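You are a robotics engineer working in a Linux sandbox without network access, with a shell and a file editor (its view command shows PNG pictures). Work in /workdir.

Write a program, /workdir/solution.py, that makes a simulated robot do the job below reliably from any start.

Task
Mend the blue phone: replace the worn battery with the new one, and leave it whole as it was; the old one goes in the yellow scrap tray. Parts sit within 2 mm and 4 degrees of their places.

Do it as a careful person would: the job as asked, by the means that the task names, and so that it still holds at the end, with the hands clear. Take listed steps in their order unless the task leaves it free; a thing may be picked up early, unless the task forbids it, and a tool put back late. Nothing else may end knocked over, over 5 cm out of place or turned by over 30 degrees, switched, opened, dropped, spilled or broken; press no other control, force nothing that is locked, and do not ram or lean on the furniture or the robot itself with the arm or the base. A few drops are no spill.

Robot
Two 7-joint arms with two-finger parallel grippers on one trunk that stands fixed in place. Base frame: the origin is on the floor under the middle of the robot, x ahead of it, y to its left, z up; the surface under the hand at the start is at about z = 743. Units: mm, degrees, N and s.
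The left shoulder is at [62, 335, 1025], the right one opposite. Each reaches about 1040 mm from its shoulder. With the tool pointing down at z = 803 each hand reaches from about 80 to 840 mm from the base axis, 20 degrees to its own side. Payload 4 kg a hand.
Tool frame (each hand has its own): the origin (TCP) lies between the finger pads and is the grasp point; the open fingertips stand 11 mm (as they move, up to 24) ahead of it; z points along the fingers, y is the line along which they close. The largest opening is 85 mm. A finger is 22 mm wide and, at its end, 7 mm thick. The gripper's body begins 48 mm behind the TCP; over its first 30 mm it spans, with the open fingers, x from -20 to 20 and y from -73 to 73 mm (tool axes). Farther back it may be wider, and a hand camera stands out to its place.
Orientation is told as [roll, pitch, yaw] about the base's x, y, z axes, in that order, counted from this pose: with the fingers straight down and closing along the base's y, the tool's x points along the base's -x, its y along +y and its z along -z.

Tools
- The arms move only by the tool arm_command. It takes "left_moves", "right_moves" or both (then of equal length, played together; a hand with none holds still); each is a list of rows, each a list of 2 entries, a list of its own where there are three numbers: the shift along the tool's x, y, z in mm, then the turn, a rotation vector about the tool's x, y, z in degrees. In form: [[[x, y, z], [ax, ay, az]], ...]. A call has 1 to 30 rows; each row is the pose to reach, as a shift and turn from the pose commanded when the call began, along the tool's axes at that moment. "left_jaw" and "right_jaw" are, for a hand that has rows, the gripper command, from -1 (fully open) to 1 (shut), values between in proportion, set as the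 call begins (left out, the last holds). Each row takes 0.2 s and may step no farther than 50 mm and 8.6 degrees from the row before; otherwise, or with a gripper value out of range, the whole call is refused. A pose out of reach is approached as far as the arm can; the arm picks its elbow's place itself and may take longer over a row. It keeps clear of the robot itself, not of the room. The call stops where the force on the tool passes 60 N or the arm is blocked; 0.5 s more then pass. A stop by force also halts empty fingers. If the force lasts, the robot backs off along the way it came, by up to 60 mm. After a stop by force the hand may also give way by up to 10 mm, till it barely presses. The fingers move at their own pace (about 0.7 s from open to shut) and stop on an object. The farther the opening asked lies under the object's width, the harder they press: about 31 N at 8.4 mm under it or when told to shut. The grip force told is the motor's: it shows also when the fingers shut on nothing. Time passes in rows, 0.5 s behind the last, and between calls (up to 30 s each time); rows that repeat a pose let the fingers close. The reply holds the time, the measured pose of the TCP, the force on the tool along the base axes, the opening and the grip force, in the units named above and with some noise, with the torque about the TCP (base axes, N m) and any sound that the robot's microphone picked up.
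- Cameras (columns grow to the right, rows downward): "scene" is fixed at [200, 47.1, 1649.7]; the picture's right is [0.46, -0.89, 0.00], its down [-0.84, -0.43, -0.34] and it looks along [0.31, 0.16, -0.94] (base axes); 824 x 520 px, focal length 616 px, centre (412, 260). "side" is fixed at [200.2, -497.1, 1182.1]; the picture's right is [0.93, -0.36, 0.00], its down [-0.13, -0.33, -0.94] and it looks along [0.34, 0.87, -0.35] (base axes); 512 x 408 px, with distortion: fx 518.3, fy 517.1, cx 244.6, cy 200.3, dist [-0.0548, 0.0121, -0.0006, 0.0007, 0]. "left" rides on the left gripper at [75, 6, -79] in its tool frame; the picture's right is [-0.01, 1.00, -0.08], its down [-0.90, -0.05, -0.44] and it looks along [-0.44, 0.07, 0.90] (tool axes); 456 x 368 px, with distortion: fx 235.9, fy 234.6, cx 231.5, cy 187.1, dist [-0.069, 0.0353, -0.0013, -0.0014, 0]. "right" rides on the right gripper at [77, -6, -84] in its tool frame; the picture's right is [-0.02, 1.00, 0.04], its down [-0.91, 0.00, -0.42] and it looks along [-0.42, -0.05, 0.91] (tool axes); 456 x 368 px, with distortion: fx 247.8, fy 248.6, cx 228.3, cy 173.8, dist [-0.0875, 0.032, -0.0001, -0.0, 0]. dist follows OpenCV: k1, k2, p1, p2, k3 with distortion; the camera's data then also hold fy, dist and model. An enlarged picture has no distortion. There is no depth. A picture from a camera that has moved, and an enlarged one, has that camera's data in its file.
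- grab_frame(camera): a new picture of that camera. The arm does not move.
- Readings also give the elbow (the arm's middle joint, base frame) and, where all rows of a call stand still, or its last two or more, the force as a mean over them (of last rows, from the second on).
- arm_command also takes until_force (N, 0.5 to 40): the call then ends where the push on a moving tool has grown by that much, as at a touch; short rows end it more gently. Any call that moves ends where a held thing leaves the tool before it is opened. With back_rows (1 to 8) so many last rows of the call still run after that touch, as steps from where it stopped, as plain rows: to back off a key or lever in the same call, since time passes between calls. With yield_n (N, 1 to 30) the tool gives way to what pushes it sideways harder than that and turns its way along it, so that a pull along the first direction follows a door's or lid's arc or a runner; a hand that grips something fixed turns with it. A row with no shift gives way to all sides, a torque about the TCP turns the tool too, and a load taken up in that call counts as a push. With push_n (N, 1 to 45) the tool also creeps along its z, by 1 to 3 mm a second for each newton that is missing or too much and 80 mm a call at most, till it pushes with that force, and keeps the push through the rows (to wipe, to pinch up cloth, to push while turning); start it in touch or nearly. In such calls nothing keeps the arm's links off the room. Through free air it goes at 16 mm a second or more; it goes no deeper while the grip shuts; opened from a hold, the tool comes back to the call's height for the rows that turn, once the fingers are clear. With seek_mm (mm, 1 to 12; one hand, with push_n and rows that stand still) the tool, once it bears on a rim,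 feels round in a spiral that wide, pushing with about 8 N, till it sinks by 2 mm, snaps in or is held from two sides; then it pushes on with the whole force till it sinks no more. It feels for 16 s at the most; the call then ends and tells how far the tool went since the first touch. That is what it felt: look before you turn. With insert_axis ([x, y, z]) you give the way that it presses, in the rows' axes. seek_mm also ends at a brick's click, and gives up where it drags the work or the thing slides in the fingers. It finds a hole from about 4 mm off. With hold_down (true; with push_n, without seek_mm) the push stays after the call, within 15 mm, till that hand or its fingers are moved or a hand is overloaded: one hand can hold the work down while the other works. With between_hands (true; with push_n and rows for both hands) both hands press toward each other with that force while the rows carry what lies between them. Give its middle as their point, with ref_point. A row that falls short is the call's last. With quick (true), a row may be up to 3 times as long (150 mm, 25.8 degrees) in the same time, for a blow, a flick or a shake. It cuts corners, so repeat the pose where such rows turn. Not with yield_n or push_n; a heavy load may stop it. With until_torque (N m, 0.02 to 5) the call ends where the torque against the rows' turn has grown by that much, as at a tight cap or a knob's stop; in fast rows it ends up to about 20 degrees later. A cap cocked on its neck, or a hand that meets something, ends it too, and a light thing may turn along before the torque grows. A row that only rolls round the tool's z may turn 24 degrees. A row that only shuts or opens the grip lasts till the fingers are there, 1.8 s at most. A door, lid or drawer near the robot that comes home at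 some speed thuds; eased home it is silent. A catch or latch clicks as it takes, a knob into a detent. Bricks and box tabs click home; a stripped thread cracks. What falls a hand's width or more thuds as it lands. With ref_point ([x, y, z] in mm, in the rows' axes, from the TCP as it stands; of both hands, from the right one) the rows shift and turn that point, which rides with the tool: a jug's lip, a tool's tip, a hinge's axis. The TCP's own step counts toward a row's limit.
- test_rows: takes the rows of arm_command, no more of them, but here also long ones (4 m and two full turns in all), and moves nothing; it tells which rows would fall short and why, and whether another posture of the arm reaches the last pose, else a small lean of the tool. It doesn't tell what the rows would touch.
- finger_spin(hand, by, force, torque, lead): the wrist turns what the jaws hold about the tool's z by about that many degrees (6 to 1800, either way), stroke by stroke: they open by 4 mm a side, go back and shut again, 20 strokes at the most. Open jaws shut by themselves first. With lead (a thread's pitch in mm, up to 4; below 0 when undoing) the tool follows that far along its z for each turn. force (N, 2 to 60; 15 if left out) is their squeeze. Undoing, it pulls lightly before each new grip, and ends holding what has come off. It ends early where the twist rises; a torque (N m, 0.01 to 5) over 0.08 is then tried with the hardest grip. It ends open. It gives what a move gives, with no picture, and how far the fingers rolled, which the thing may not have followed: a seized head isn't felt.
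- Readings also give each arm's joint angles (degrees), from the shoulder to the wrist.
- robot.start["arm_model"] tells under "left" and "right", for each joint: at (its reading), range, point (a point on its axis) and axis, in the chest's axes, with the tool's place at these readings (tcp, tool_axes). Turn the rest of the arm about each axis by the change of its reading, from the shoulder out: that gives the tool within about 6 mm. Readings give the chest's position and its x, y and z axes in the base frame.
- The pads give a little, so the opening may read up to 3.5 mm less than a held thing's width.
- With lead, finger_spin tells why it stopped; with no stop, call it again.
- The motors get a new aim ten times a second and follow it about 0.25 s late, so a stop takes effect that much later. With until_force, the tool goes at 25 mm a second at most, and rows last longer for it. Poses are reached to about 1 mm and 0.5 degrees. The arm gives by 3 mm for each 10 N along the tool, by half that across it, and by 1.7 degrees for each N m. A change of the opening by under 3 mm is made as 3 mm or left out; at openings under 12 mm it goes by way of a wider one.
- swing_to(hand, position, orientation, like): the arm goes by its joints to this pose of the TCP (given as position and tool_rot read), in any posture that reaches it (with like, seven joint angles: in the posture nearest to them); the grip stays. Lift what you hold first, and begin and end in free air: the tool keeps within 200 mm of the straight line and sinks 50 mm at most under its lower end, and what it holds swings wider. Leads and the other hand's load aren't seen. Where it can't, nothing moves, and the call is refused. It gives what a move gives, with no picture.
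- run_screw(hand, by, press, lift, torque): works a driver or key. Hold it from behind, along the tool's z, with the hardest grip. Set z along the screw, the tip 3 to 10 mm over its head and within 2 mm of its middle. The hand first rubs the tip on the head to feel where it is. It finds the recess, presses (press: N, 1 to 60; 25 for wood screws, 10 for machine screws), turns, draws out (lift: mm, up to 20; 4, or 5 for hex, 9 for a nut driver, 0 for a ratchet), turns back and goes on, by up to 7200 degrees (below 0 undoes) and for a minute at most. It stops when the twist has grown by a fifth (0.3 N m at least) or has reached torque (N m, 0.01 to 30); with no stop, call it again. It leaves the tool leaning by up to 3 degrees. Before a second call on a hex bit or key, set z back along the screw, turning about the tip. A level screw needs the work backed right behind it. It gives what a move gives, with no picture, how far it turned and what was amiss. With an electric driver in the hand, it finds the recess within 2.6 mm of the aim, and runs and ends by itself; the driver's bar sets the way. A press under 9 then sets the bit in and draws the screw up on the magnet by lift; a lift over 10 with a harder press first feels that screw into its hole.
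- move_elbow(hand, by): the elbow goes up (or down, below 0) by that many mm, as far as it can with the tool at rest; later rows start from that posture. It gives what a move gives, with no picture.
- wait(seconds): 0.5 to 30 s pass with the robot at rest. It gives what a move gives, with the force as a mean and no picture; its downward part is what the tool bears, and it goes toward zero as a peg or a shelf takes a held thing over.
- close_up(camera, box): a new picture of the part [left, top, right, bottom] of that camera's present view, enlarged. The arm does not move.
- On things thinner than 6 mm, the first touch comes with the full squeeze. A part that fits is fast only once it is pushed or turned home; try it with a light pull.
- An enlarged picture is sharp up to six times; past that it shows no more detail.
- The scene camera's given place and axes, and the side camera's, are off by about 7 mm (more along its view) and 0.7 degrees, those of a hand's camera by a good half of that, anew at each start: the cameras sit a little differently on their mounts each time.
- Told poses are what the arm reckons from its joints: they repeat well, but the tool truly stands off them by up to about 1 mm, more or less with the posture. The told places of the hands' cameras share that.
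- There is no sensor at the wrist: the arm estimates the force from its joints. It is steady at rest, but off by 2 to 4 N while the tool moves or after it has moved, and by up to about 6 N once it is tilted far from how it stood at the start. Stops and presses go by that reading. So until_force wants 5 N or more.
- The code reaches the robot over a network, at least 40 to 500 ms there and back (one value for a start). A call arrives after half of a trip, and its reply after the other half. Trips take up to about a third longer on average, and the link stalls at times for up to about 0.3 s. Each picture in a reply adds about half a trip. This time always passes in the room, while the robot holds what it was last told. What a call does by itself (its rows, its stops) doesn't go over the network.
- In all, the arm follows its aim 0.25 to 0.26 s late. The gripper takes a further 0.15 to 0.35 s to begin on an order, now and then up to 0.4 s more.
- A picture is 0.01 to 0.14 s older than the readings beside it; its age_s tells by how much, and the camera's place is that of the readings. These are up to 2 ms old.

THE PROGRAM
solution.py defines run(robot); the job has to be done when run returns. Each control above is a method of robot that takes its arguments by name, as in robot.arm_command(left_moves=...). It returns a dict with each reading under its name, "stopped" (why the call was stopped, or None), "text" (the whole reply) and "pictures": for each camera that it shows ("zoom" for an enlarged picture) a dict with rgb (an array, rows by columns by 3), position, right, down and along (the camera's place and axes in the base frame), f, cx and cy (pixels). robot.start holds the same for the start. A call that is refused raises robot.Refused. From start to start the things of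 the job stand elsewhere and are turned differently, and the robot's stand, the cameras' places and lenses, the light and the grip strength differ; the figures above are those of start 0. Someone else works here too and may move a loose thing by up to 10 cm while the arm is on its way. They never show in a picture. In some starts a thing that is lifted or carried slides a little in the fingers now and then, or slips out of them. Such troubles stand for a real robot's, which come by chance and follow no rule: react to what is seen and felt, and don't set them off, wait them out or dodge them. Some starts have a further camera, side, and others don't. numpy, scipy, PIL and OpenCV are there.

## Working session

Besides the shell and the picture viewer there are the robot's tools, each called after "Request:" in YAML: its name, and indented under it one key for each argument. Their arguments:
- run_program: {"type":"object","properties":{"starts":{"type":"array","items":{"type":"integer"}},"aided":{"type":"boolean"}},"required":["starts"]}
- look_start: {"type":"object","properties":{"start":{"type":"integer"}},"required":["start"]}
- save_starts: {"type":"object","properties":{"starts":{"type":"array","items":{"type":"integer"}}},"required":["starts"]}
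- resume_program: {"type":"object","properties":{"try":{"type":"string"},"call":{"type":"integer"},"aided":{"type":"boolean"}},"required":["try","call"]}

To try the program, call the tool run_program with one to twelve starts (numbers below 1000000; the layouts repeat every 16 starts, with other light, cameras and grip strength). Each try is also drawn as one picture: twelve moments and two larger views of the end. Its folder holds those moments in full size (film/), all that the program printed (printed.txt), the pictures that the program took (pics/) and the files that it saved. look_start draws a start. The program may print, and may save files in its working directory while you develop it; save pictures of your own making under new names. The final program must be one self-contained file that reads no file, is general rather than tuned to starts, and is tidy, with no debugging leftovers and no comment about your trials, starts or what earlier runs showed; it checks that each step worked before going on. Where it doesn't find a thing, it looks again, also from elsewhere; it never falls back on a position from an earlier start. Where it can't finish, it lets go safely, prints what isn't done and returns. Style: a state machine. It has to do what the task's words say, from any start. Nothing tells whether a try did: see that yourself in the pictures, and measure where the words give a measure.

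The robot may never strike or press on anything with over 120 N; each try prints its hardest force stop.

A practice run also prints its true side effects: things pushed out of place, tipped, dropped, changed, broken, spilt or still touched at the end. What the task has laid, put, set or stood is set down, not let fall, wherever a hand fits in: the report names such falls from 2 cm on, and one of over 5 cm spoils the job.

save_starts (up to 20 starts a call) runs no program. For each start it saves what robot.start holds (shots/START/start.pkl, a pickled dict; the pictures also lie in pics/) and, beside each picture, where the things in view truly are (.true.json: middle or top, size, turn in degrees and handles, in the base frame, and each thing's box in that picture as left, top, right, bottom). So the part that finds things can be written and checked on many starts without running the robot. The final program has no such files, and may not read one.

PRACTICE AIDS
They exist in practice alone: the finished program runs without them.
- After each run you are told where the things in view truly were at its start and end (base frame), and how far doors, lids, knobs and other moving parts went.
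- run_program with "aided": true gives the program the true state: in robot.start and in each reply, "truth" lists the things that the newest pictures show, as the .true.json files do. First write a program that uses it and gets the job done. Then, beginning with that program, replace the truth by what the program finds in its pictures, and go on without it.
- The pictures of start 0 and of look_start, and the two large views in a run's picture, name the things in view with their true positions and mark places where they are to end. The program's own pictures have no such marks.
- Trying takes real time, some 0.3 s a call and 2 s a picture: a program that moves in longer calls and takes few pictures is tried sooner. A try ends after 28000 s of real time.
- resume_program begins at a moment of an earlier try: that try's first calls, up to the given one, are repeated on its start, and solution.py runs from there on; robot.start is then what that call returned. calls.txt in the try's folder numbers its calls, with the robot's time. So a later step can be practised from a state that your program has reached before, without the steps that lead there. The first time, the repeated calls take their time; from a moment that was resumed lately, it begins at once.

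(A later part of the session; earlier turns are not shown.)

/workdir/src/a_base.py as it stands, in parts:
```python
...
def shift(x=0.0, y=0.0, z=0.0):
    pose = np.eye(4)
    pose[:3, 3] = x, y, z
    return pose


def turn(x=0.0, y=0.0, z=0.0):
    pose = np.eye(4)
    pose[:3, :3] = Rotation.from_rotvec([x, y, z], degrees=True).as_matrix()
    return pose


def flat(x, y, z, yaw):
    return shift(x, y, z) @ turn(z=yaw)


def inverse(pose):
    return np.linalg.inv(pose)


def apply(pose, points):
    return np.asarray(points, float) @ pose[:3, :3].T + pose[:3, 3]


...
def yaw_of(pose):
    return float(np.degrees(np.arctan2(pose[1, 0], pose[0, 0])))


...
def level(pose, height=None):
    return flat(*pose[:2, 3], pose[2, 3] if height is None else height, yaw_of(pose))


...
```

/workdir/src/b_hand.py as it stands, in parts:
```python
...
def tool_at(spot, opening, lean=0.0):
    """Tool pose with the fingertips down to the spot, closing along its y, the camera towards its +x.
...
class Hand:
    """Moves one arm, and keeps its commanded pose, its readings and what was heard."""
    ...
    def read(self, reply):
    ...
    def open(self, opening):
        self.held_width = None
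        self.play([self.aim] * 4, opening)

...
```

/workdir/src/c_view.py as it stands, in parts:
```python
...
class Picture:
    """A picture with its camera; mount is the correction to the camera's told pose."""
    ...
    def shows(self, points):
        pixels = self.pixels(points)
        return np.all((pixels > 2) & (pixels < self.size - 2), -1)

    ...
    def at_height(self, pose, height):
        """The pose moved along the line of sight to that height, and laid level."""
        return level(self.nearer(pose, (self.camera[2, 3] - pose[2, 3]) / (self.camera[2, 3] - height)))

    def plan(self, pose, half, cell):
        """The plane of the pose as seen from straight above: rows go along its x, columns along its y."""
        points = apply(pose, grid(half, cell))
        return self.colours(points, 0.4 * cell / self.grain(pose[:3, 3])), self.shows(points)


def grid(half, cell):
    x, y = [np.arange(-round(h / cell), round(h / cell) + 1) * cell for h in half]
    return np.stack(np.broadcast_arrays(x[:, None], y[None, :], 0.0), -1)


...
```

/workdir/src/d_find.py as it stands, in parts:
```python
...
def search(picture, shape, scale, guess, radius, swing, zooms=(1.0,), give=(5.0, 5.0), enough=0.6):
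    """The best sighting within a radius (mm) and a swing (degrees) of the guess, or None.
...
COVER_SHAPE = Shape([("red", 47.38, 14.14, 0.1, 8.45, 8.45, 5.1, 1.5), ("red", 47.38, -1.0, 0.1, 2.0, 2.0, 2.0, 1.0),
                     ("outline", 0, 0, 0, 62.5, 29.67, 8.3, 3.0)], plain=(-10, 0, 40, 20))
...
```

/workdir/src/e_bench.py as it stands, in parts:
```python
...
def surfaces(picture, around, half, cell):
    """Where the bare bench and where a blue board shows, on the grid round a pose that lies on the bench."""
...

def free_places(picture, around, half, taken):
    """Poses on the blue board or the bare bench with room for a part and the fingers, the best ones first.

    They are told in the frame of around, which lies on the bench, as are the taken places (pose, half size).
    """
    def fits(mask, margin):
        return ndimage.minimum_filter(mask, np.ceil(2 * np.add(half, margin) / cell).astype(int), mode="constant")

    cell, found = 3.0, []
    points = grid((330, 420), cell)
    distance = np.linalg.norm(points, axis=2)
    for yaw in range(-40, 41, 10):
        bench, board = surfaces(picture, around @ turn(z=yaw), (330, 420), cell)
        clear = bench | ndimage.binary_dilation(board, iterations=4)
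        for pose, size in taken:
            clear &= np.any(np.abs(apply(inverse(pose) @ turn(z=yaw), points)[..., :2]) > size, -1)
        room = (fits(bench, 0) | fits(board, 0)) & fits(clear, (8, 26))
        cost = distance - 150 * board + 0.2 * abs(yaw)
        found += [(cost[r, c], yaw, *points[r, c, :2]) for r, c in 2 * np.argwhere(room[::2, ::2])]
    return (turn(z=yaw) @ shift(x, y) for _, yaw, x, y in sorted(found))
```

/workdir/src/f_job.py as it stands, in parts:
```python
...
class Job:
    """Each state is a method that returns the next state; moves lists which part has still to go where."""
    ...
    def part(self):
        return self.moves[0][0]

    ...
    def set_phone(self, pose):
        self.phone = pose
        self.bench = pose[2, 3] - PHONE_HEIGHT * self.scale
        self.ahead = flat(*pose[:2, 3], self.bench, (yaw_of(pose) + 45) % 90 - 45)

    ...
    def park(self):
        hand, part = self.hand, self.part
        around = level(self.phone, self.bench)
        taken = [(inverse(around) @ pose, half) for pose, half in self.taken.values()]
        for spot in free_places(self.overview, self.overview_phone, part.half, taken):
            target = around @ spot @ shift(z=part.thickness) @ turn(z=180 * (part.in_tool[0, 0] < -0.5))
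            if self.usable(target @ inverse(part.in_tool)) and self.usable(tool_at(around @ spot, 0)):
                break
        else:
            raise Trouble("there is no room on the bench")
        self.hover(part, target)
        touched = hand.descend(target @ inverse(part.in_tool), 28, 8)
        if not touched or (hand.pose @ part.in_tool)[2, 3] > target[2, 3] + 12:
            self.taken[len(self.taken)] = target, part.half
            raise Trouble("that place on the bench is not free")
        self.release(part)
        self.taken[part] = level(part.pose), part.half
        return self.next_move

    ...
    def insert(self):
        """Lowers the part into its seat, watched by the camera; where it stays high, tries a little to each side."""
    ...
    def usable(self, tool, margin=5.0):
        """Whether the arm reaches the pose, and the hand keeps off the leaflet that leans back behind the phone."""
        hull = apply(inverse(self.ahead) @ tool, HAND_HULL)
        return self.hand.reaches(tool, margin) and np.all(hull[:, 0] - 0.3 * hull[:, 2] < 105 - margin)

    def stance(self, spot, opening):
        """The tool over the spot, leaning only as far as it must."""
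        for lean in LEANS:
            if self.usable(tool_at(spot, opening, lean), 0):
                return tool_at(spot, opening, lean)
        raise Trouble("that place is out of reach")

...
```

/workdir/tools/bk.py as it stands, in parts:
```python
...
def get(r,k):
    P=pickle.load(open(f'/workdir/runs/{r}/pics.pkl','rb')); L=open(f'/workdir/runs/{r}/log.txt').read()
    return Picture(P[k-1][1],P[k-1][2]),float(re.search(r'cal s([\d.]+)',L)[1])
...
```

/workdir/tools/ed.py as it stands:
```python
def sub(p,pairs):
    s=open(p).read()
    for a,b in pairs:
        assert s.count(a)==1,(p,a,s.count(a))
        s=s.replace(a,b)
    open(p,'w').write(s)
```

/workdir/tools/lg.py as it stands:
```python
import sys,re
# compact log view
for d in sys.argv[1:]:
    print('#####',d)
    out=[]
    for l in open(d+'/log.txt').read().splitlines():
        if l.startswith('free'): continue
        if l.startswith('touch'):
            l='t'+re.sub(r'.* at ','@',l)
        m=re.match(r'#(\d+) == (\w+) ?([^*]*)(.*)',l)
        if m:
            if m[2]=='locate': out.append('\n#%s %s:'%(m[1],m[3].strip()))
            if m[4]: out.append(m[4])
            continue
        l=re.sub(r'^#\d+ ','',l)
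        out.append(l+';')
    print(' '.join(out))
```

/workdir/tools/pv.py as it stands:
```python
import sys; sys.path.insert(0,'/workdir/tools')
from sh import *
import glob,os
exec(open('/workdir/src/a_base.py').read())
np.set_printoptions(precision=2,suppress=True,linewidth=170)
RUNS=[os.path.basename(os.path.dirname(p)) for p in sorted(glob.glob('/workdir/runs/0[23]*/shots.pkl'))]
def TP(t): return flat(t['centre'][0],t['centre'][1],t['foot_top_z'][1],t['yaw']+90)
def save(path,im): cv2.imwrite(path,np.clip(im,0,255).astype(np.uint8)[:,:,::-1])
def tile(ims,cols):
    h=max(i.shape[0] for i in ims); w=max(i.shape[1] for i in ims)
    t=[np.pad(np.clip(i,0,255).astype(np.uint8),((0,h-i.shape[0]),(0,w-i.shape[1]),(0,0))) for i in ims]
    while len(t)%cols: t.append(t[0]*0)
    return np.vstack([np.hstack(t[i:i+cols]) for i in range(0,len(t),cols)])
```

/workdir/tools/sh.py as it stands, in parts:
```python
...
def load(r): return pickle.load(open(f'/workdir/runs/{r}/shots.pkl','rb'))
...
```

```bash
cd /workdir && cat tools/pc.py tools/pp.py && python3 tools/lg.py runs/039_start120 | cut -c1-900; python3 tools/lg.py runs/039_start115 runs/039_start122 runs/039_start119| cut -c1-700
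```

```text
exec(open('/workdir/tools/pv.py').read())
for f in ('dev_head','b_hand','c_view','d_find','e_bench'): exec(open(f'/workdir/src/{f}.py').read())
import time
def draw(sg,shape,s):
    im=cv2.resize(sg.picture.rgb,None,fx=1.5,fy=1.5); px=sg.picture.pixels(apply(sg.pose,shape.points*s))*1.5
    ok=np.zeros(len(px),bool); ok[np.flatnonzero(sg.edges.used)[np.abs(sg.edges.misses(sg.picture.camera,sg.pose,s))<0.8]]=True
    for p,o in zip(px,ok): cv2.circle(im,(int(p[0]),int(p[1])),1,(0,255,0) if o else (255,0,0),-1)
    return im
def d6(A,B):
    d=inverse(A)@B; return np.r_[d[:3,3],rotation_vector(d)]
# show program pictures: pp.py out.png run:idx run:idx ...
import sys,pickle,cv2,numpy as np
ims=[]
cache={}
for a in sys.argv[2:]:
    r,i=a.split(':')
    if r not in cache: cache[r]=pickle.load(open(f'/workdir/runs/{r}/pics.pkl','rb'))
    for k in i.split(','):
        t,d,m=cache[r][int(k)-1]
        im=np.asarray(d['rgb'],np.uint8); f=min(520/im.shape[1],460/im.shape[0]); im=cv2.resize(im,None,fx=f,fy=f)
        c=np.zeros((460,520,3),np.uint8); c[:im.shape[0],:im.shape[1]]=im
        cv2.putText(c,f'{r} #{k}',(4,14),0,0.5,(255,255,0),1); ims.append(c)
n=min(3,len(ims)); ims+=[ims[0]*0]*(-len(ims)%n)
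cv2.imwrite(sys.argv[1],np.vstack([np.hstack(ims[i:i+n]) for i in range(0,len(ims),n)])[...,::-1])
##### runs/039_start120
t@-1.3 F5; cal s1.019 left (697.6 67.7 771.1 11.8) mount (2.0 5.0 -4.4 .2 .2 .3) res [0.16 0.11 0.1  0.11] grip 18; 
#6 back cover>bench: seat (.1 -.1 -.1 0 0 0); grip 0.7 28N; pry 5.0 F8 T0.4 *pop; grip 0.3 28N; held (-.4 -.1 -.3 0 -.1 0); rest 1.00 (-.1 -.3 0 -.1); t@5.7 F4; released (-.3 -.1 .5 -.1 -.1 -.1); 
#11 inner frame>bench: seat (.3 -.5 -.1 0 0 -.1); grip 0.4 27N; rock 4.0 F7 T0.8; rock 8.0 F7 T1.0 *pop; grip 0.4 28N; held (-.4 -.2 -1.1 -.3 -.4 0); rest 1.00 (-.3 -.2 0 0); TROUBLE there is no room on the bench; held (.1 -.2 -1.2 -.3 -.4 0); TROUBLE there is no room on the bench; held (-.3 -.3 -.9 -.3 -.4 0); TROUBLE there is no room on the bench; held (-.2 -.1 -1.2 -.3 -.5 0); TROUBLE there is no room on the bench; held (-.1 -.4 -.9 -.3 -.4 0); TROUBLE there is no room on the bench; held (.2 -.4 -1.2 -.3 -.5 0); TROUBLE there is no room on the bench; held (-.3 -.1 -1.1 -.3 -.4 0); TROUBLE there is no room on the bench; held (0 -.2 -1.2 -.3 -.4 0); TROUBLE there is no room on the bench; held (.2 -.5 -1.0 -.3 -.4 0); TROUBLE there is no room on the bench; held (-.1 -.1 -1.0 -.3 -.4 0); TROUBLE there is no room on the bench; held (.1 -.4 -1.0 -.3 -.4 0); TROUBLE there is no room on the b
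##### runs/039_start115
t@-2.2 F4; cal s1.070 left (657.3 61.6 774.1 8.0) mount (-2.2 .4 1.3 .2 .1 -.2) res [0.15 0.12 0.08 0.12] grip 83; 
#6 back cover>bench: seat (.1 -.1 0 0 0 0); grip 0.5 93N; pry 5.0 F9 T0.6 *pop; grip 0.1 93N; held (0 .1 -2.0 -.2 -.2 0); rest 1.00 (0 -.6 0 0); TROUBLE the part is not between the fingers; 
#10 back cover>bench: grip 0.1 25N; held (.1 .3 .2 .2 -.3 -.2); t@5.3 F5; released (-.4 .2 .1 -.1 -.1 -.1); 
#15 inner frame>bench: seat (0 -.8 .2 0 0 0); grip -0.0 93N; rock 4.0 F8 T0.9; rock 8.0 F9 T0.2 *pop; grip 0.4 93N; held (.6 -.1 -.6 -1.0 .4 .1); rest 1.00 (.1 .3 .1 0); t@5.7 F5; released (0 .2 .1 0 -.2 0); 
#20 flex link>bench: seat (0 .2 -.1 0 0 0); t@0.2 F4; grip 0.2 93N; lever F2 *pop; held (-1.0 .3 -.3 -.2 .7 -.6); rest 0.84 (.5 1.2 .5 0); TROUBLE the part is not between the fingers; 
#24 flex link>bench: t@-1.1 F3; grip 0.2 25N; held (.3 .1 -.4 0 -.2 -1.3); t@-0.1 F6; released (-.4 0 .2 .1 -.1 -.2); 
#29 worn battery>tray: tray (3.0 0 0 180.0) [45. 58.]; seat (.4 .2 .1 0 0 0); t@-0.0 F5; grip 0.4 92N; lever F4; held (-.3 0 -.3 .1 -.2 -.1); rest 1.00 (.1 .2 0 0); TROUBLE the part is not between the fingers; 
#33 worn battery>tray: tray (3.0 2.0 0 180.0) [45. 58.]; search 0.99 (61.6 -124.5 -35.1 -.4 2.4 62.9); in tray (4.5 -4.0 9.1 0 0 47.4); 
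#37 battery bay>stays: seat (.1 -.2 .3 0 0 0); 
#38 new battery>seat: grip 0.4 20N; held (-.3 -.1 -.5 .2 .2 -.3); TROUBLE the part is not between the fingers; 
#40 new battery>seat: search 1.00 (-87.1 -76.5 -28.5 -8.2 3.2 -24.9); grip 0.4 19N; held (3.6 -.1 -3.3 -7.7 -7.3 89.6); t@0.7 F3; released (-.4 -.1 -.7 -.1 .2 -.1); 
#46 new battery>seat: grip 0.4 20N; held (0 .3 -.2 -.1 0 0); t@0.5 F4; insert (.5 -.3 .1 0 -.1 -.2); press F23 (.3 0 -.3 .1); opened 2.4 0N; released (-.3 -.3 .2 0 .1 .1); sits (0 -.3 .2 0 0 0); t@0.0 F4; press F50 (.4 0 -.1 .1); sits (-.2 -.4 .4 0 0 0); 
#53 flex link>seat: t@-0.9 F4; grip 0.2 22N; held (.2 -.1 -.3 .5 -.2 .7); t@0.2 F7; insert (.2 -.2 1.7 .2 -2.1 .4); opened 2.0 0N; released (.1 -.5 -2.2 -.4 1.9 -1.5); sits (-.2 -.1 1.3 0 0 -1.1); t@-0.1 F3; press F9 (.1 0 -1.1 0) *snap; press F51 (-.3 .1 -.7 .1); sits (.2 -.1 .3 0 0 -1.2); 
#60 inner frame>seat: grip 0.4 20N; held (.1 .3 -.2 -.1 -.1 .4); t@0.8 F4; insert (.2 -.3 1.1 .1 -.1 -.1); press F14 (-.3 0 -1.2 -.1) *snap; opened 2.0 0N; released (.1 .2 -1.0 -.1 .1 0); sits (.1 -.2 .4 0 0 -.1); t@-0.1 F6; press F52 (.1 .1 -.9 0); sits (.2 -.2 .1 0 0 -.1); 
#67 back cover>seat: grip 0.1 18N; held (.1 .1 -.5 .1 -.2 -.2); t@1.1 F4; insert (.3 .3 1.2 0 0 -.2); press F21 (.3 -.1 -.8 0); opened 2.4 0N; released (-.4 .1 0 0 0 -.2); sits (.1 .1 1.2 0 0 -.5); t@0.0 F5; press F34 (-.3 -.2 -1.6 -.1) *snap; press F50 (-.6 1.0 -.7 0); sits (.1 0 0 0 0 -.2); end;
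##### runs/039_start122
t@-0.3 F4; cal s1.011 left (689.2 26.4 770.8 -5.8) mount (0 -2.8 -6.2 .2 .2 .3) res [0.13 0.08 0.13 0.1 ] grip 15; 
#6 back cover>bench: seat (.2 .1 -.4 0 0 0); grip 0.8 25N *pop; pry 5.0 F10 T0.4; grip 0.4 25N; held (0 -.1 -1.4 .3 -.2 0); rest 1.00 (0 -.8 -.5 0); t@5.8 F5; released (-.3 -.3 -.4 .3 0 -.5); 
#11 inner frame>bench: seat (.1 -.5 -.4 0 0 0); grip 0.5 24N; rock 4.0 F8 T0.3; rock 8.0 F8 T0.5 *pop; grip 0.5 24N; held (0 .2 -1.7 0 .1 -.1); rest 1.00 (0 -.2 -.2 0); TROUBLE the part is not between the fingers; 
#14 inner frame>bench: search 1.00 (-18.5 253.5 -24.3 0 0 1.2); grip 0.5 19N; held (.1 .1 .7 .1 -.3 .2); t@5.1 F4; released (.2 .1 .4 -.1 -.2 .1); 
#20 flex link>bench: seat (-.1 .2 -.2 0 0 0); t@0.4 F4; grip 0.3 24N; lever F2 *pop; held (-.3 -.2 0 -.7 .9 .4); rest 1.00 (.1 -.2 -.5 0); t@-0.6 F6; released (-.1 0 -.1 -.2 0 .1); 
#25 worn battery>tray: tray (3.0 -3.0 0 180.0) [45. 59.]; seat (.3 .1 -.2 0 0 0); t@0.3 F4; grip 0.7 24N; lever F3; held (-.6 .2 0 0 -.1 .1); rest 1.00 (0 0 -.3 -.1); yellow 1.00 0.00; t@-0.1 F5; released (-2.4 -.4 -10.3 -.3 19.9 -.4); 
#32 worn battery>tray: tray (2.0 2.0 0 180.0) [46. 58.]; in tray (2.5 1.5 8.2 0 0 -30.6); 
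#34 battery bay>stays: seat (-.1 -.1 -.2 0 0 0); 
#35 new battery>seat: grip 0.7 19N; held (.5 0 -.2 .4 -.2 .1); t@-0.1 F5; insert (.3 0 0 .3 -.4 0); press F21 (.1 -.2 -.4 -.1); opened 1.7 0N; released (.2 -.3 -.5 -.3 .4 -.1); sits (.5 -.1 -.2 0 0 -.1); t@0.6 F4; press F50 (.1 .1 -.6 .1); sits (.7 -.3 -.3 0 0 0); 
#42 flex link>seat: t@-0.3 F5; grip 0.3 19N; held (.1 0 .1 .3 -.3 -.5); t@-0.7 F4; insert (.6 -.4 .3 -.1 -1.1 -.3); t@-0.4 F4; insert (.1 .1 .5 -.1 -1.3 -.2); opened 1.9 0N; released (.1 .2 -1.1 .2 1.1 .4); sits (-.3 .2 .9 0 0 .1); t@0.2 F4; press F6 (-.6 -.2 -1.3 -.1) *snap; press F50 (0 0 -.6 .1); sits (0 .2 -.3 0 0 .1); 
#51 inner frame>seat: grip 0.5 19N; held (-.4 -.1 .6 -.1 -.6 .2); t@0.5 F5; insert (.2 -.3 .5 .1 0 -.2); press F20 (.1 0 -.2 0); opened 2.3 0N; released (.1 -.1 .4 -.1 0 .2); sits (.1 0 1.0 0 0 0); t@0.0 F4; press F35 (.1 .3 -1.5 .1) *snap; press F52 (-1.2 -.1 -.7 .1); sits (.1 .2 -.3 0 0 -.4); 
#58 back cover>seat: grip 0.4 20N; held (.3 .1 .1 .1 -.1 .3); t@0.4 F4; insert (.2 -.3 .5 .1 -.2 -.2); press F6 (.1 .3 -.8 0) *snap; opened 2.3 0N; released (-.2 .2 -.7 -.1 .2 0); sits (0 .1 -.2 0 0 -.7); t@-0.0 F5; press F52 (.1 0 -.6 0); sits (.2 -.1 -.4 0 0 -.7); end;
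##### runs/039_start119
t@0.5 F6; cal s0.958 left (654.6 99.8 782.2 4.3) mount (2.4 .8 -2.7 -.3 -.2 -.2) res [0.15 0.09 0.09 0.08] grip 59; 
#6 back cover>bench: seat (.2 .1 -.2 0 0 0); grip 0.7 68N; pry 5.0 F9 T0.4 *pop; grip 0.3 69N; held (-.1 0 -.8 -.3 -.4 0); rest 1.00 (.1 -.5 -.1 0); t@6.1 F6; released (-.2 -.4 -.1 0 .2 0); 
#11 inner frame>bench: seat (.2 -.6 -.1 0 0 0); grip 0.1 69N; rock 4.0 F6 T2.1; rock 8.0 F14 T0.9 *pop; grip 0.5 69N; held (-.6 .1 -.6 -.2 -.3 1.0); rest 1.00 (-.1 .1 -.1 0); t@6.0 F3; released (0 -.2 .2 -.2 .4 .1); 
#16 flex link>bench: seat (.1 .2 -.2 0 0 0); t@0.4 F2; grip 0.2 58N; lever F1 *pop; held (-.8 .3 .2 .3 -.3 .2); rest 1.00 (0 -.1 -.1 0); t@-0.4 F5; released (0 .6 .1 0 -.3 .1); 
#21 worn battery>tray: tray (3.0 1.0 0 0) [49. 61.]; seat (.3 .1 0 0 0 0); t@0.3 F3; grip 0.5 65N; lever F1; held (-.1 -.1 .2 -.2 -.3 0); rest 1.00 (-.1 -.1 -.1 0); yellow 1.00 0.00; t@0.2 F2; released (-.6 .1 -4.8 -.1 10.0 -.2); 
#28 worn battery>tray: tray (1.0 0 0 180.0) [49. 62.]; in tray (1.1 -.2 8.5 0 0 150.1); 
#30 battery bay>stays: seat (.1 .1 0 0 0 0); 
#31 new battery>seat: grip 0.5 21N; held (0 0 .4 .2 -.4 0); TROUBLE the part is not between the fingers; 
#33 new battery>seat: grip 0.5 20N; held (-3.7 -.1 2.1 .4 10.0 -.2); t@-0.1 F5; insert (.2 0 -.2 .1 .1 .2); press F22 (.1 0 -.1 -.1); opened 2.0 0N; released (.2 -.1 .3 -.1 -.1 -.2); sits (.6 -.2 0 0 0 0); t@0.4 F7; press F52 (-.1 0 -.2 0); sits (.7 -.5 .1 0 0 0); 
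#41 flex link>seat: t@-0.4 F4; grip 0.2 20N; held (-.2 0 -.2 -.8 -.5 -1.2); t@-0.2 F3; insert (.4 0 .7 -.4 -1.2 0); opened 2.0 0N; released (0 .1 -.4 .4 .9 1.3); sits (0 .1 .9 0 0 1.2); t@0.3 F5; press F9 (-.3 -.2 -1.1 0) *snap; press F52 (0 -.1 -.6 0); sits (-.2 0 -.2 0 0 1.2); 
#48 inner frame>seat: grip 0.1 19N; held (.1 -.2 .2 -.3 -.2 -.2); t@0.5 F4; insert (.2 -.1 1.0 -.1 0 .4); press F20 (0 -.1 -.2 -.1); opened 2.4 0N; released (.3 0 .3 .1 0 0); sits (.4 .1 1.1 0 0 .4); t@0.2 F4; press F44 (-.3 0 -1.8 -.1) *snap; press F52 (0 0 -.4 0); sits (.1 0 -.2 0 0 .3); 
#55 back cover>seat: grip 0.3 20N; held (.4 0 .1 -.4 0 0); t@0.8 F5; insert (.4 -.3 .8 .1 -.3 .2); press F20 (0 -.1 -.3 -.1); opened 2.4 0N; released (0 .4 .2 -.1 .3 0); sits (.5 .1 1.2 0 0 .5); t@0.0 F7; press F41 (-.5 .1 -1.7 -.1) *snap; press F52 (.1 .1 -.5 -.1); sits (0 -.1 -.1 0 0 .3); end;
```

View /workdir/runs/039_start120/film.png

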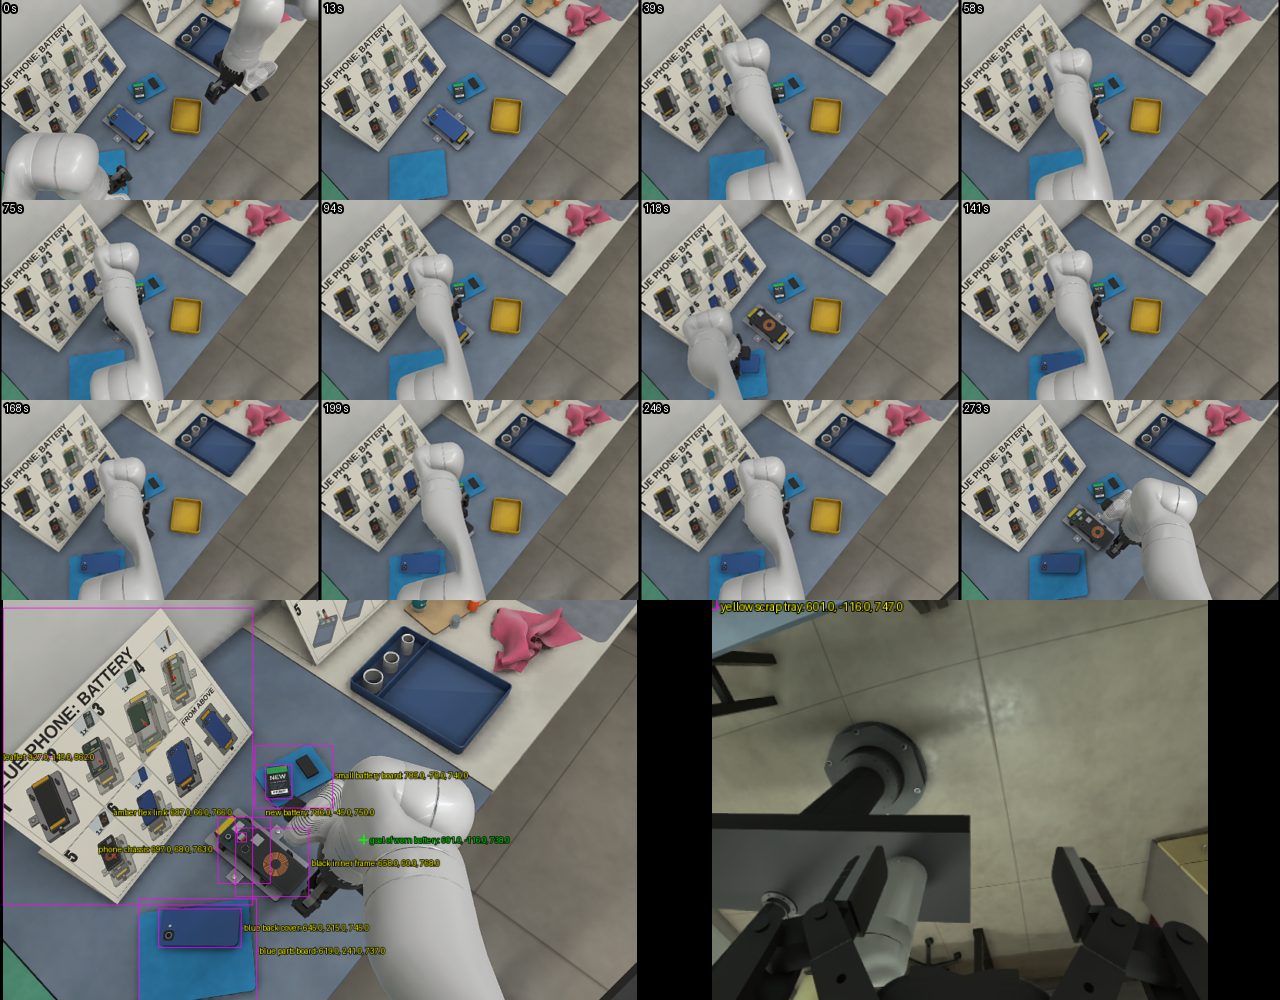

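```bash
cd /workdir && cat tools/pv.py; ls tools; cat > tools/fr.py <<'EOF'
exec(open('/workdir/tools/pc.py').read()); exec(open('/workdir/src/f_job.py').read())
import re,sys
ims=[]
for r in sys.argv[1:]:
    P=pickle.load(open(f'/workdir/runs/{r}/pics.pkl','rb')); pic=Picture(P[0][1])
    guess=flat(600,0,780,0); c=search(pic,COVER_SHAPE,1,guess,480,180,(0.93,1,1.07),(100,1))
    ph=level(pic.at_height(c.pose,780),743)
    im=pic.plan(ph,(330,420),1.5)[0].copy(); be,bo=surfaces(pic,ph,(330,420),3.0)
    for m,col in ((be,(0,90,0)),(bo,(90,0,0))):
        m=cv2.resize(m.astype(np.uint8),im.shape[1::-1])>0; im[m]=im[m]*0.7+col
    ims.append(im[::-1,::-1])
save('/tmp/a.png',tile(ims,2))
EOF
python3 tools/fr.py 039_start120 039_start121 039_start122 039_start123
```

```text
import sys; sys.path.insert(0,'/workdir/tools')
from sh import *
import glob,os
exec(open('/workdir/src/a_base.py').read())
np.set_printoptions(precision=2,suppress=True,linewidth=170)
RUNS=[os.path.basename(os.path.dirname(p)) for p in sorted(glob.glob('/workdir/runs/0[23]*/shots.pkl'))]
def TP(t): return flat(t['centre'][0],t['centre'][1],t['foot_top_z'][1],t['yaw']+90)
def save(path,im): cv2.imwrite(path,np.clip(im,0,255).astype(np.uint8)[:,:,::-1])
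def tile(ims,cols):
    h=max(i.shape[0] for i in ims); w=max(i.shape[1] for i in ims)
    t=[np.pad(np.clip(i,0,255).astype(np.uint8),((0,h-i.shape[0]),(0,w-i.shape[1]),(0,0))) for i in ims]
    while len(t)%cols: t.append(t[0]*0)
    return np.vstack([np.hstack(t[i:i+cols]) for i in range(0,len(t),cols)])
bk.py
cal.py
ed.py
hd.py
lay.py
lg.py
lk.py
marks.py
marks2.py
mont.py
pc.py
ph.py
pp.py
pv.py
scene.py
sh.py
tl.py
xlib.py
```

View /tmp/a.png

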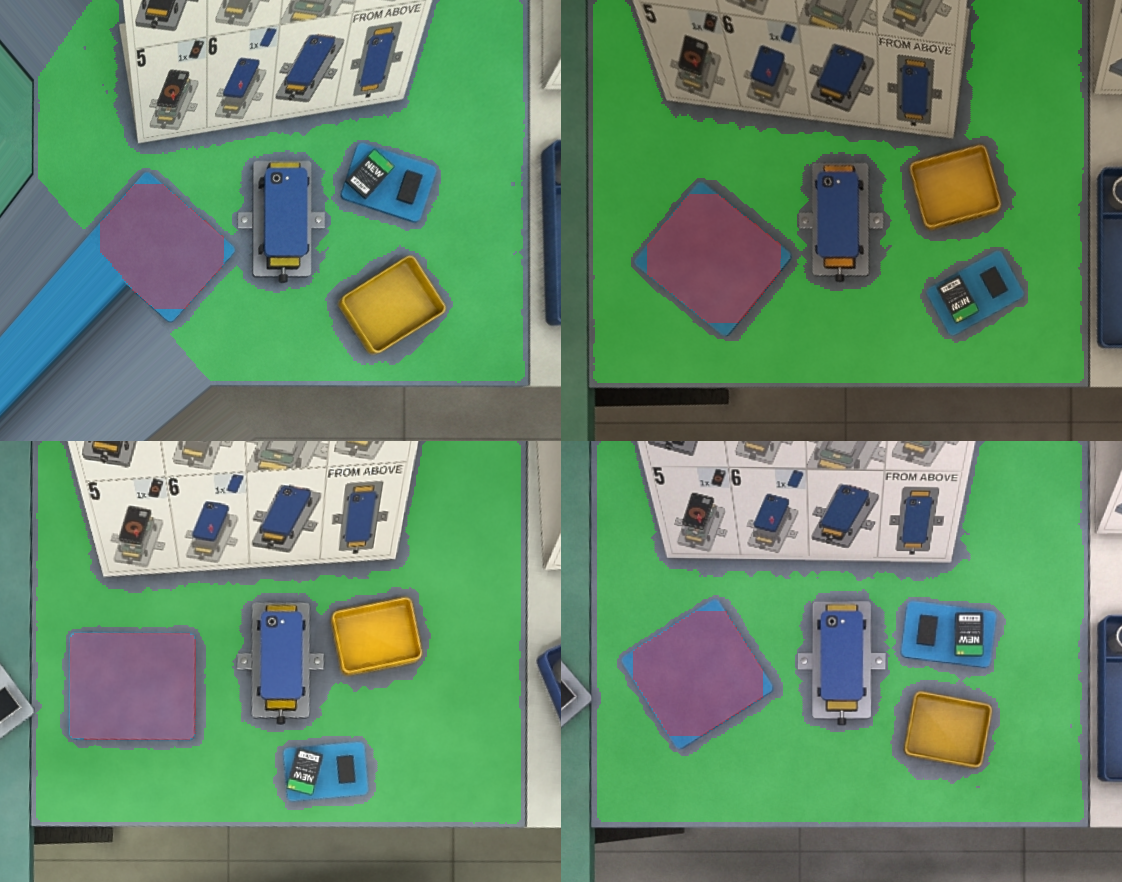

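```bash
cd /workdir && ls shots | tr '\n' ' '; nproc; cat > tools/fr2.py <<'EOF'
exec(open('/workdir/tools/pc.py').read()); exec(open('/workdir/src/f_job.py').read())
import re,sys,multiprocessing as mp
src=open('/workdir/src/e_bench.py').read()
def one(r):
    P=pickle.load(open(f'/workdir/runs/{r}/pics.pkl','rb')); pic=Picture(P[0][1]); L=open(f'/workdir/runs/{r}/log.txt').read()
    m=re.search(r'cal s([\d.]+) (\w+) \(([^)]*)\)',L); s=float(m[1]); v=[float(x) for x in m[3].split()]
    guess=flat(600,0,780,0); c=search(pic,COVER_SHAPE,1,guess,480,180,(0.93,1,1.07),(100,1))
    if not c: return r+' no cover'
    ph=level(pic.at_height(c.pose,780),743)
    J=Job.__new__(Job); J.scale=s; J.set_phone(flat(*v)); H=Hand.__new__(Hand); H.shoulder=np.array([62,335*(1 if m[2]=='left' else -1),1025.]); J.hand=H
    seen=pic.shows(apply(ph,grid((170,360),10)+(-70,0,0))).mean()
    out=[]
    for rng in ('range(-40, 41, 10)','range(-90, 91, 10)'):
        exec(src.replace('range(-40, 41, 10)',rng),globals())
        around=level(J.phone,J.bench); taken=[]; res=[]
        for size,g in (((125,59.4),0),((120.6,55),0),((90,14),-46),((62,40),0),((125,59.4),0),((125,59.4),0)):
            half=np.array(size)*s/2
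            grip=inverse(J.phone)@J.stance(J.phone@shift(g,0,-6),size[1])
            for spot in free_places(pic,ph,half,taken):
                if J.usable(around@spot@shift(z=8)@grip) and J.usable(tool_at(around@spot,0)):
                    taken.append((spot,half)); res.append('%d'%yaw_of(spot).__round__()); break
            else: res.append('X')
        out.append(' '.join(res))
    return '%s %s seen %.2f | %s'%(r,m[2][0],seen,' | '.join(out))
R={}
for p in sorted(glob.glob('/workdir/runs/03[3-9]*/pics.pkl')):
    r=p.split('/')[-2]; R[r[4:]]=r
with mp.Pool(4) as pool:
    for l in pool.imap(one,R.values()): print(l)
EOF
OMP_NUM_THREADS=1 python3 tools/fr2.py
```

```text
0 1 10 11 12 13 14 15 2 3 4 5 6 7 8 9 2
037_start0 l seen 1.00 | -30 30 -30 10 -30 30 | -30 30 -30 10 -30 30multiprocessing.pool.RemoteTraceback: 
"""
Traceback (most recent call last):
  File "/workdir/tools/fr2.py", line 18, in one
    grip=inverse(J.phone)@J.stance(J.phone@shift(g,0,-6),size[1])
                          ~~~~~~~~^^^^^^^^^^^^^^^^^^^^^^^^^^^^^^^
  File "<string>", line 469, in stance
Trouble: that place is out of reach
"""

The above exception was the direct cause of the following exception:

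Traceback (most recent call last):
  File "/workdir/tools/fr2.py", line 29, in <module>
    for l in pool.imap(one,R.values()): print(l)
             ~~~~~~~~~^^^^^^^^^^^^^^^^
Trouble: that place is out of reach
```

```bash
cd /workdir && grep -h "cal s" runs/03[3-9]*/log.txt | cut -c1-70 | head -8; grep -c "" /dev/null; python3 - <<'EOF'
import re
s=open('/workdir/tools/fr2.py').read()
s=s.replace("    if not c: return r+' no cover'\n","    if not c: return r+' no cover'\n    if len(v)!=4: v=v[:3]+v[-1:]\n")
s=s.replace("                grip=inverse","XX").replace("            grip=inverse(J.phone)@J.stance(J.phone@shift(g,0,-6),size[1])\n","            try: grip=inverse(J.phone)@J.stance(J.phone@shift(g,0,-6),size[1])\n            except Trouble: return r+' reach %s'%v\n")
open('/workdir/tools/fr2.py','w').write(s)
EOF
OMP_NUM_THREADS=1 timeout 550 python3 tools/fr2.py
```

```text
#6 cal s0.995 left (538.9 269.2 779.5 9.9) mount (1.5 -.8 -1.0 .3 -.4 
#6 cal s1.005 left (558.0 119.8 77.1 -1.3) mount (1.7 -4.0 3.2 0 -.2 .
#6 cal s0.998 left (539.0 269.0 779.9 1.0) mount (1.5 -.7 -1.8 .3 -.3 
#6 cal s1.024 right (713.3 -13.1 774.5 -8.0) mount (1.7 -1.4 2.4 .4 -.
#6 cal s0.922 left (698.2 282.8 78.7 11.8) mount (1.3 -1.7 1.5 .1 .1 .
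#6 cal s1.073 left (657.3 62.0 773.9 7.7) mount (-1.7 -4.2 -2.6 .0 -.1
#6 cal s0.958 left (573.5 4.3 766.0 -5.5) mount (.7 -2.4 1.4 -.1 -.1 .
#6 cal s0.982 left (693.8 197.6 768.4 9.8) mount (-1.6 -.9 -6.1 .3 -.1
0
037_start0 l seen 1.00 | -30 30 -30 10 -30 30 | -30 30 -30 10 -30 30
033_start5 reach [558.0, 119.8, 77.1, -1.3]
035_start11 r seen 1.00 | 40 -10 10 40 -10 X | 50 -10 10 -40 -10 X
035_start14 l seen 1.00 | -30 -30 20 10 20 X | -30 -30 20 60 -90 20
034_start3 l seen 1.00 | 10 10 40 10 X X | 10 10 40 10 -80 X
034_start4 l seen 1.00 | 30 30 20 0 30 0 | 30 30 20 0 30 0
037_start9 l seen 0.97 | -40 -40 40 10 -40 X | 50 50 -40 10 X X
035_start1 l seen 1.00 | 0 0 -40 -20 20 X | 0 0 70 -10 -90 20
035_start10 l seen 1.00 | 0 0 0 -40 -30 X | 0 0 70 -20 20 X
035_start2 l seen 1.00 | 40 40 30 0 X X | 40 40 -50 0 20 X
035_start6 l seen 1.00 | -40 -40 10 0 30 40 | -40 -40 10 0 30 40
035_start7 l seen 1.00 | -30 -30 10 0 40 10 | -30 -30 10 0 -80 -90
036_start8 l seen 1.00 | -40 -40 0 0 40 X | -40 -40 50 -70 50 X
036_start100 l seen 1.00 | 30 30 30 0 30 0 | 30 30 30 0 30 0
036_start101 l seen 0.97 | -20 -20 0 -20 10 -10 | -20 -20 70 10 10 -10
036_start102 l seen 0.81 | -40 -40 20 0 -40 X | 50 40 40 40 -40 X
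036_start103 l seen 0.93 | -30 -30 10 0 40 0 | -30 -30 10 0 -80 0
037_start12 l seen 1.00 | 40 40 40 -40 40 X | 40 50 40 -50 50 X
036_start13 l seen 0.91 | -20 -20 30 0 X X | -20 -20 70 0 X X
037_start15 l seen 1.00 | 10 10 10 10 0 0 | 10 10 10 50 10 -70
038_start104 l seen 1.00 | -40 -40 0 -30 30 X | 50 70 50 50 -50 50
038_start105 l seen 1.00 | -40 -40 -40 0 X X | 50 0 50 -40 X X
038_start106 l seen 1.00 | 0 0 -20 40 X X | 0 0 -20 -60 -30 X
038_start107 r seen 0.96 | 40 0 10 -40 X X | 60 0 10 -30 X X
038_start108 l seen 1.00 | 40 -40 40 -40 40 X | 40 50 40 -50 50 X
038_start109 l seen 0.85 | -20 -20 -20 -10 X X | -20 50 -20 -70 -10 X
038_start110 l seen 1.00 | -30 -30 40 -40 20 20 | 60 60 40 60 50 20
038_start111 l seen 1.00 | 10 10 20 20 0 10 | 10 10 20 -60 20 -70
039_start112 l seen 1.00 | -30 40 -30 0 30 -30 | -30 40 -30 60 30 -30
039_start113 l seen 1.00 | 0 0 -10 -20 0 0 | 0 0 70 -30 -90 0
039_start114 l seen 1.00 | 30 30 30 10 X X | 30 30 30 10 -60 X
039_start115 l seen 1.00 | 10 10 30 0 X X | 10 10 30 0 -80 X
039_start116 l seen 1.00 | 30 30 20 0 30 0 | 30 30 20 0 30 0
039_start117 l seen 0.96 | -10 -10 40 -20 10 0 | -10 -10 40 -20 10 0
039_start118 l seen 1.00 | -40 -40 20 10 30 30 | -40 -40 20 10 30 30
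039_start119 l seen 1.00 | -30 -30 10 0 40 0 | -30 -30 10 0 -70 -80
039_start120 l seen 0.84 | 40 X 40 0 X X | 40 70 40 -50 X X
039_start121 l seen 1.00 | -40 -40 40 0 -40 X | 50 50 -40 0 -40 50
039_start122 l seen 1.00 | 0 0 -10 30 -20 X | 0 0 70 -20 20 X
039_start123 r seen 1.00 | 30 -10 0 30 X X | 30 -10 -80 10 X X
```

```bash
cd /workdir && cat tools/ed.py && python3 - <<'EOF'
import sys; sys.path.insert(0,'tools')
from ed import sub
s=open('src/e_bench.py').read()
i=s.index('def free_places')
s=s[:i]+'''def free_places(picture, around, half, grip, taken):
    """Poses on the blue board or the bare bench with room for a part and the fingers, the best ones first.

    They are told in the frame of around, which lies on the bench, as are the taken places (pose, half size).
    The fingers hold the part at grip (mm) along its length.
    """
    def fits(mask, size):
        return ndimage.minimum_filter(mask, np.ceil(2 * np.divide(size, cell)).astype(int), mode="constant")

    cell, found = 3.0, []
    points = grid((420, 420), cell)
    distance = np.linalg.norm(points, axis=2)
    for yaw in range(-90, 91, 10):
        bench, board = surfaces(picture, around @ turn(z=yaw), (420, 420), cell)
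        clear = bench | ndimage.binary_dilation(board, iterations=4)
        for pose, size in taken:
            clear &= np.any(np.abs(apply(inverse(pose) @ turn(z=yaw), points)[..., :2]) > size, -1)
        room = (fits(bench, half) | fits(board, half)) & fits(clear, half + 6)
        room &= np.roll(fits(clear, (18, half[1] + 24)), -round(grip / cell), 0)
        cost = distance - 150 * board + 0.2 * abs(yaw) + 150 * (abs(yaw) > 40) + 150 * ~fits(clear, half + (8, 26))
        found += [(cost[r, c], yaw, *points[r, c, :2]) for r, c in 2 * np.argwhere(room[::2, ::2])]
    return (turn(z=yaw) @ shift(x, y) for _, yaw, x, y in sorted(found))


'''
open('src/e_bench.py','w').write(s)
sub('src/f_job.py',[("self.overview_phone, part.half, taken)","self.overview_phone, part.half, part.grip[0, 3], taken)")])
t=open('tools/fr2.py').read()
t=t.replace("for rng in ('range(-40, 41, 10)','range(-90, 91, 10)'):\n        exec(src.replace('range(-40, 41, 10)',rng),globals())\n","for cut in ((0,40) if seen<0.98 else (0,)):\n        pic.size=pic.size-(0,cut)\n")
t=t.replace("free_places(pic,ph,half,taken)","free_places(pic,ph,half,g,taken)").replace("mp.Pool(4)","mp.Pool(2)").replace("03[3-9]*","03[4-9]*")
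open('tools/fr2.py','w').write(t)
EOF
time OMP_NUM_THREADS=1 timeout 570 python3 tools/fr2.py
```

```text
def sub(p,pairs):
    s=open(p).read()
    for a,b in pairs:
        assert s.count(a)==1,(p,a,s.count(a))
        s=s.replace(a,b)
    open(p,'w').write(s)
037_start0 l seen 1.00 | -30 30 -30 10 -30 30
035_start11 r seen 1.00 | 40 -10 10 40 -10 X
035_start14 l seen 1.00 | -30 -30 20 10 20 -10
034_start3 l seen 1.00 | 10 10 40 10 -80 X
034_start4 l seen 1.00 | 30 30 20 0 30 0
037_start9 l seen 0.97 | -40 -40 -40 0 -40 40 | -40 -40 -40 0 -40 40
035_start1 l seen 1.00 | 0 0 -40 -20 20 -90
035_start10 l seen 1.00 | 0 0 0 -40 -30 -80
035_start2 l seen 1.00 | 40 40 30 0 0 20
035_start6 l seen 1.00 | -40 -40 10 0 30 40
035_start7 l seen 1.00 | -30 -30 10 0 40 10
036_start8 l seen 1.00 | -40 -40 0 0 40 -40
036_start100 l seen 1.00 | 30 30 30 0 30 0
036_start101 l seen 0.97 | -20 -20 0 -20 10 -10 | -20 -20 0 -20 10 -10
036_start102 l seen 0.81 | -40 -40 20 0 -40 -40 | 40 -40 20 0 -40 X
036_start103 l seen 0.93 | -30 -30 10 0 40 0 | -30 -30 10 0 0 30
037_start12 l seen 1.00 | 40 40 40 -40 40 -70
036_start13 l seen 0.91 | -20 -20 30 0 -10 X | -20 30 -20 -30 -10 X
037_start15 l seen 1.00 | 10 10 30 30 -40 40
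038_start104 l seen 1.00 | -40 -40 0 -30 30 -40
038_start105 l seen 1.00 | -40 -40 -40 0 -50 60
038_start106 l seen 1.00 | 0 0 -20 40 -10 90
038_start107 r seen 0.96 | 40 0 10 -40 X X | 40 0 10 -40 X X
038_start108 l seen 1.00 | 40 -40 40 -40 40 -10
038_start109 l seen 0.85 | -20 40 -20 -30 -10 X | 30 -20 40 10 X X
038_start110 l seen 1.00 | -30 -30 10 -30 20 20
038_start111 l seen 1.00 | 10 10 20 20 0 10
039_start112 l seen 1.00 | -30 40 -30 0 30 -30
039_start113 l seen 1.00 | 0 0 -10 -20 0 0
039_start114 l seen 1.00 | 30 30 30 10 20 -70
039_start115 l seen 1.00 | 10 10 30 0 -80 X
039_start116 l seen 1.00 | 30 30 20 0 30 0
039_start117 l seen 0.96 | -10 -10 40 -20 10 0 | -10 -10 40 -20 10 0
039_start118 l seen 1.00 | -40 -40 20 10 30 30
039_start119 l seen 1.00 | -30 -30 10 0 40 0
039_start120 l seen 0.84 | 40 40 40 40 X X | 40 40 20 40 X X
039_start121 l seen 1.00 | -40 -40 -20 0 -40 40
039_start122 l seen 1.00 | 0 0 -10 30 -20 -90
039_start123 r seen 1.00 | 30 -10 0 30 0 X
real	2m29.633s
user	4m35.197s
sys	0m18.131s
```

```bash
cd /workdir && sed -n '/def free_places/,$p' src/e_bench.py | head -8 && grep -n "free_places" src/f_job.py && cat > tools/fr3.py <<'EOF'
exec(open('/workdir/tools/pc.py').read()); exec(open('/workdir/src/f_job.py').read())
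import re,sys
def one(r):
    P=pickle.load(open(f'/workdir/runs/{r}/pics.pkl','rb')); pic=Picture(P[0][1]); L=open(f'/workdir/runs/{r}/log.txt').read()
    m=re.search(r'cal s([\d.]+) (\w+) \(([^)]*)\)',L); s=float(m[1]); v=[float(x) for x in m[3].split()]
    guess=flat(600,0,780,0); c=search(pic,COVER_SHAPE,1,guess,480,180,(0.93,1,1.07),(100,1))
    ph=level(pic.at_height(c.pose,780),743)
    J=Job.__new__(Job); J.scale=s; J.set_phone(flat(*v)); H=Hand.__new__(Hand); H.shoulder=np.array([62,335*(1 if m[2]=='left' else -1),1025.]); J.hand=H
    im=pic.plan(ph,(330,420),1.5)[0].copy()
    def box(p,h,col): cv2.polylines(im,[np.int32(apply(p,[[x*h[0],y*h[1],0] for x,y in ((1,1),(1,-1),(-1,-1),(-1,1))])[:,1::-1]/1.5+(280,220))],True,col,2)
    around=level(J.phone,J.bench); taken=[]
    for size,g in (((125,59.4),0),((120.6,55),0),((90,14),-46),((62,40),0)):
        half=np.array(size)*s/2; grip=inverse(J.phone)@J.stance(J.phone@shift(g,0,-6),size[1])
        t=time.time()
        for spot in free_places(pic,ph,half,g,taken):
            if J.usable(around@spot@shift(z=8)@grip) and J.usable(tool_at(around@spot,0)):
                taken.append((spot,half)); box(spot,half,(255,255,0))
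                for sd in (-1,1): box(spot@shift(g,sd*(half[1]+8.5)),(11,3.5),(255,0,0))
                break
        print('%.1f s'%(time.time()-t),end=' ')
    return im[::-1,::-1]
save('/tmp/a.png',tile([one(r) for r in sys.argv[1:]],2))
EOF
python3 tools/fr3.py 039_start120 038_start107 038_start109 036_start13
```

```text
def free_places(picture, around, half, grip, taken):
    """Poses on the blue board or the bare bench with room for a part and the fingers, the best ones first.

    They are told in the frame of around, which lies on the bench, as are the taken places (pose, half size).
    The fingers hold the part at grip (mm) along its length.
    """
    def fits(mask, size):
        return ndimage.minimum_filter(mask, np.ceil(2 * np.divide(size, cell)).astype(int), mode="constant")
305:        for spot in free_places(self.overview, self.overview_phone, part.half, part.grip[0, 3], taken):
0.6 s 0.6 s 0.7 s 0.7 s 0.6 s 0.6 s 0.7 s 0.8 s 0.6 s 0.7 s 0.7 s 0.8 s 0.6 s 0.6 s 0.8 s 0.8 s 
```

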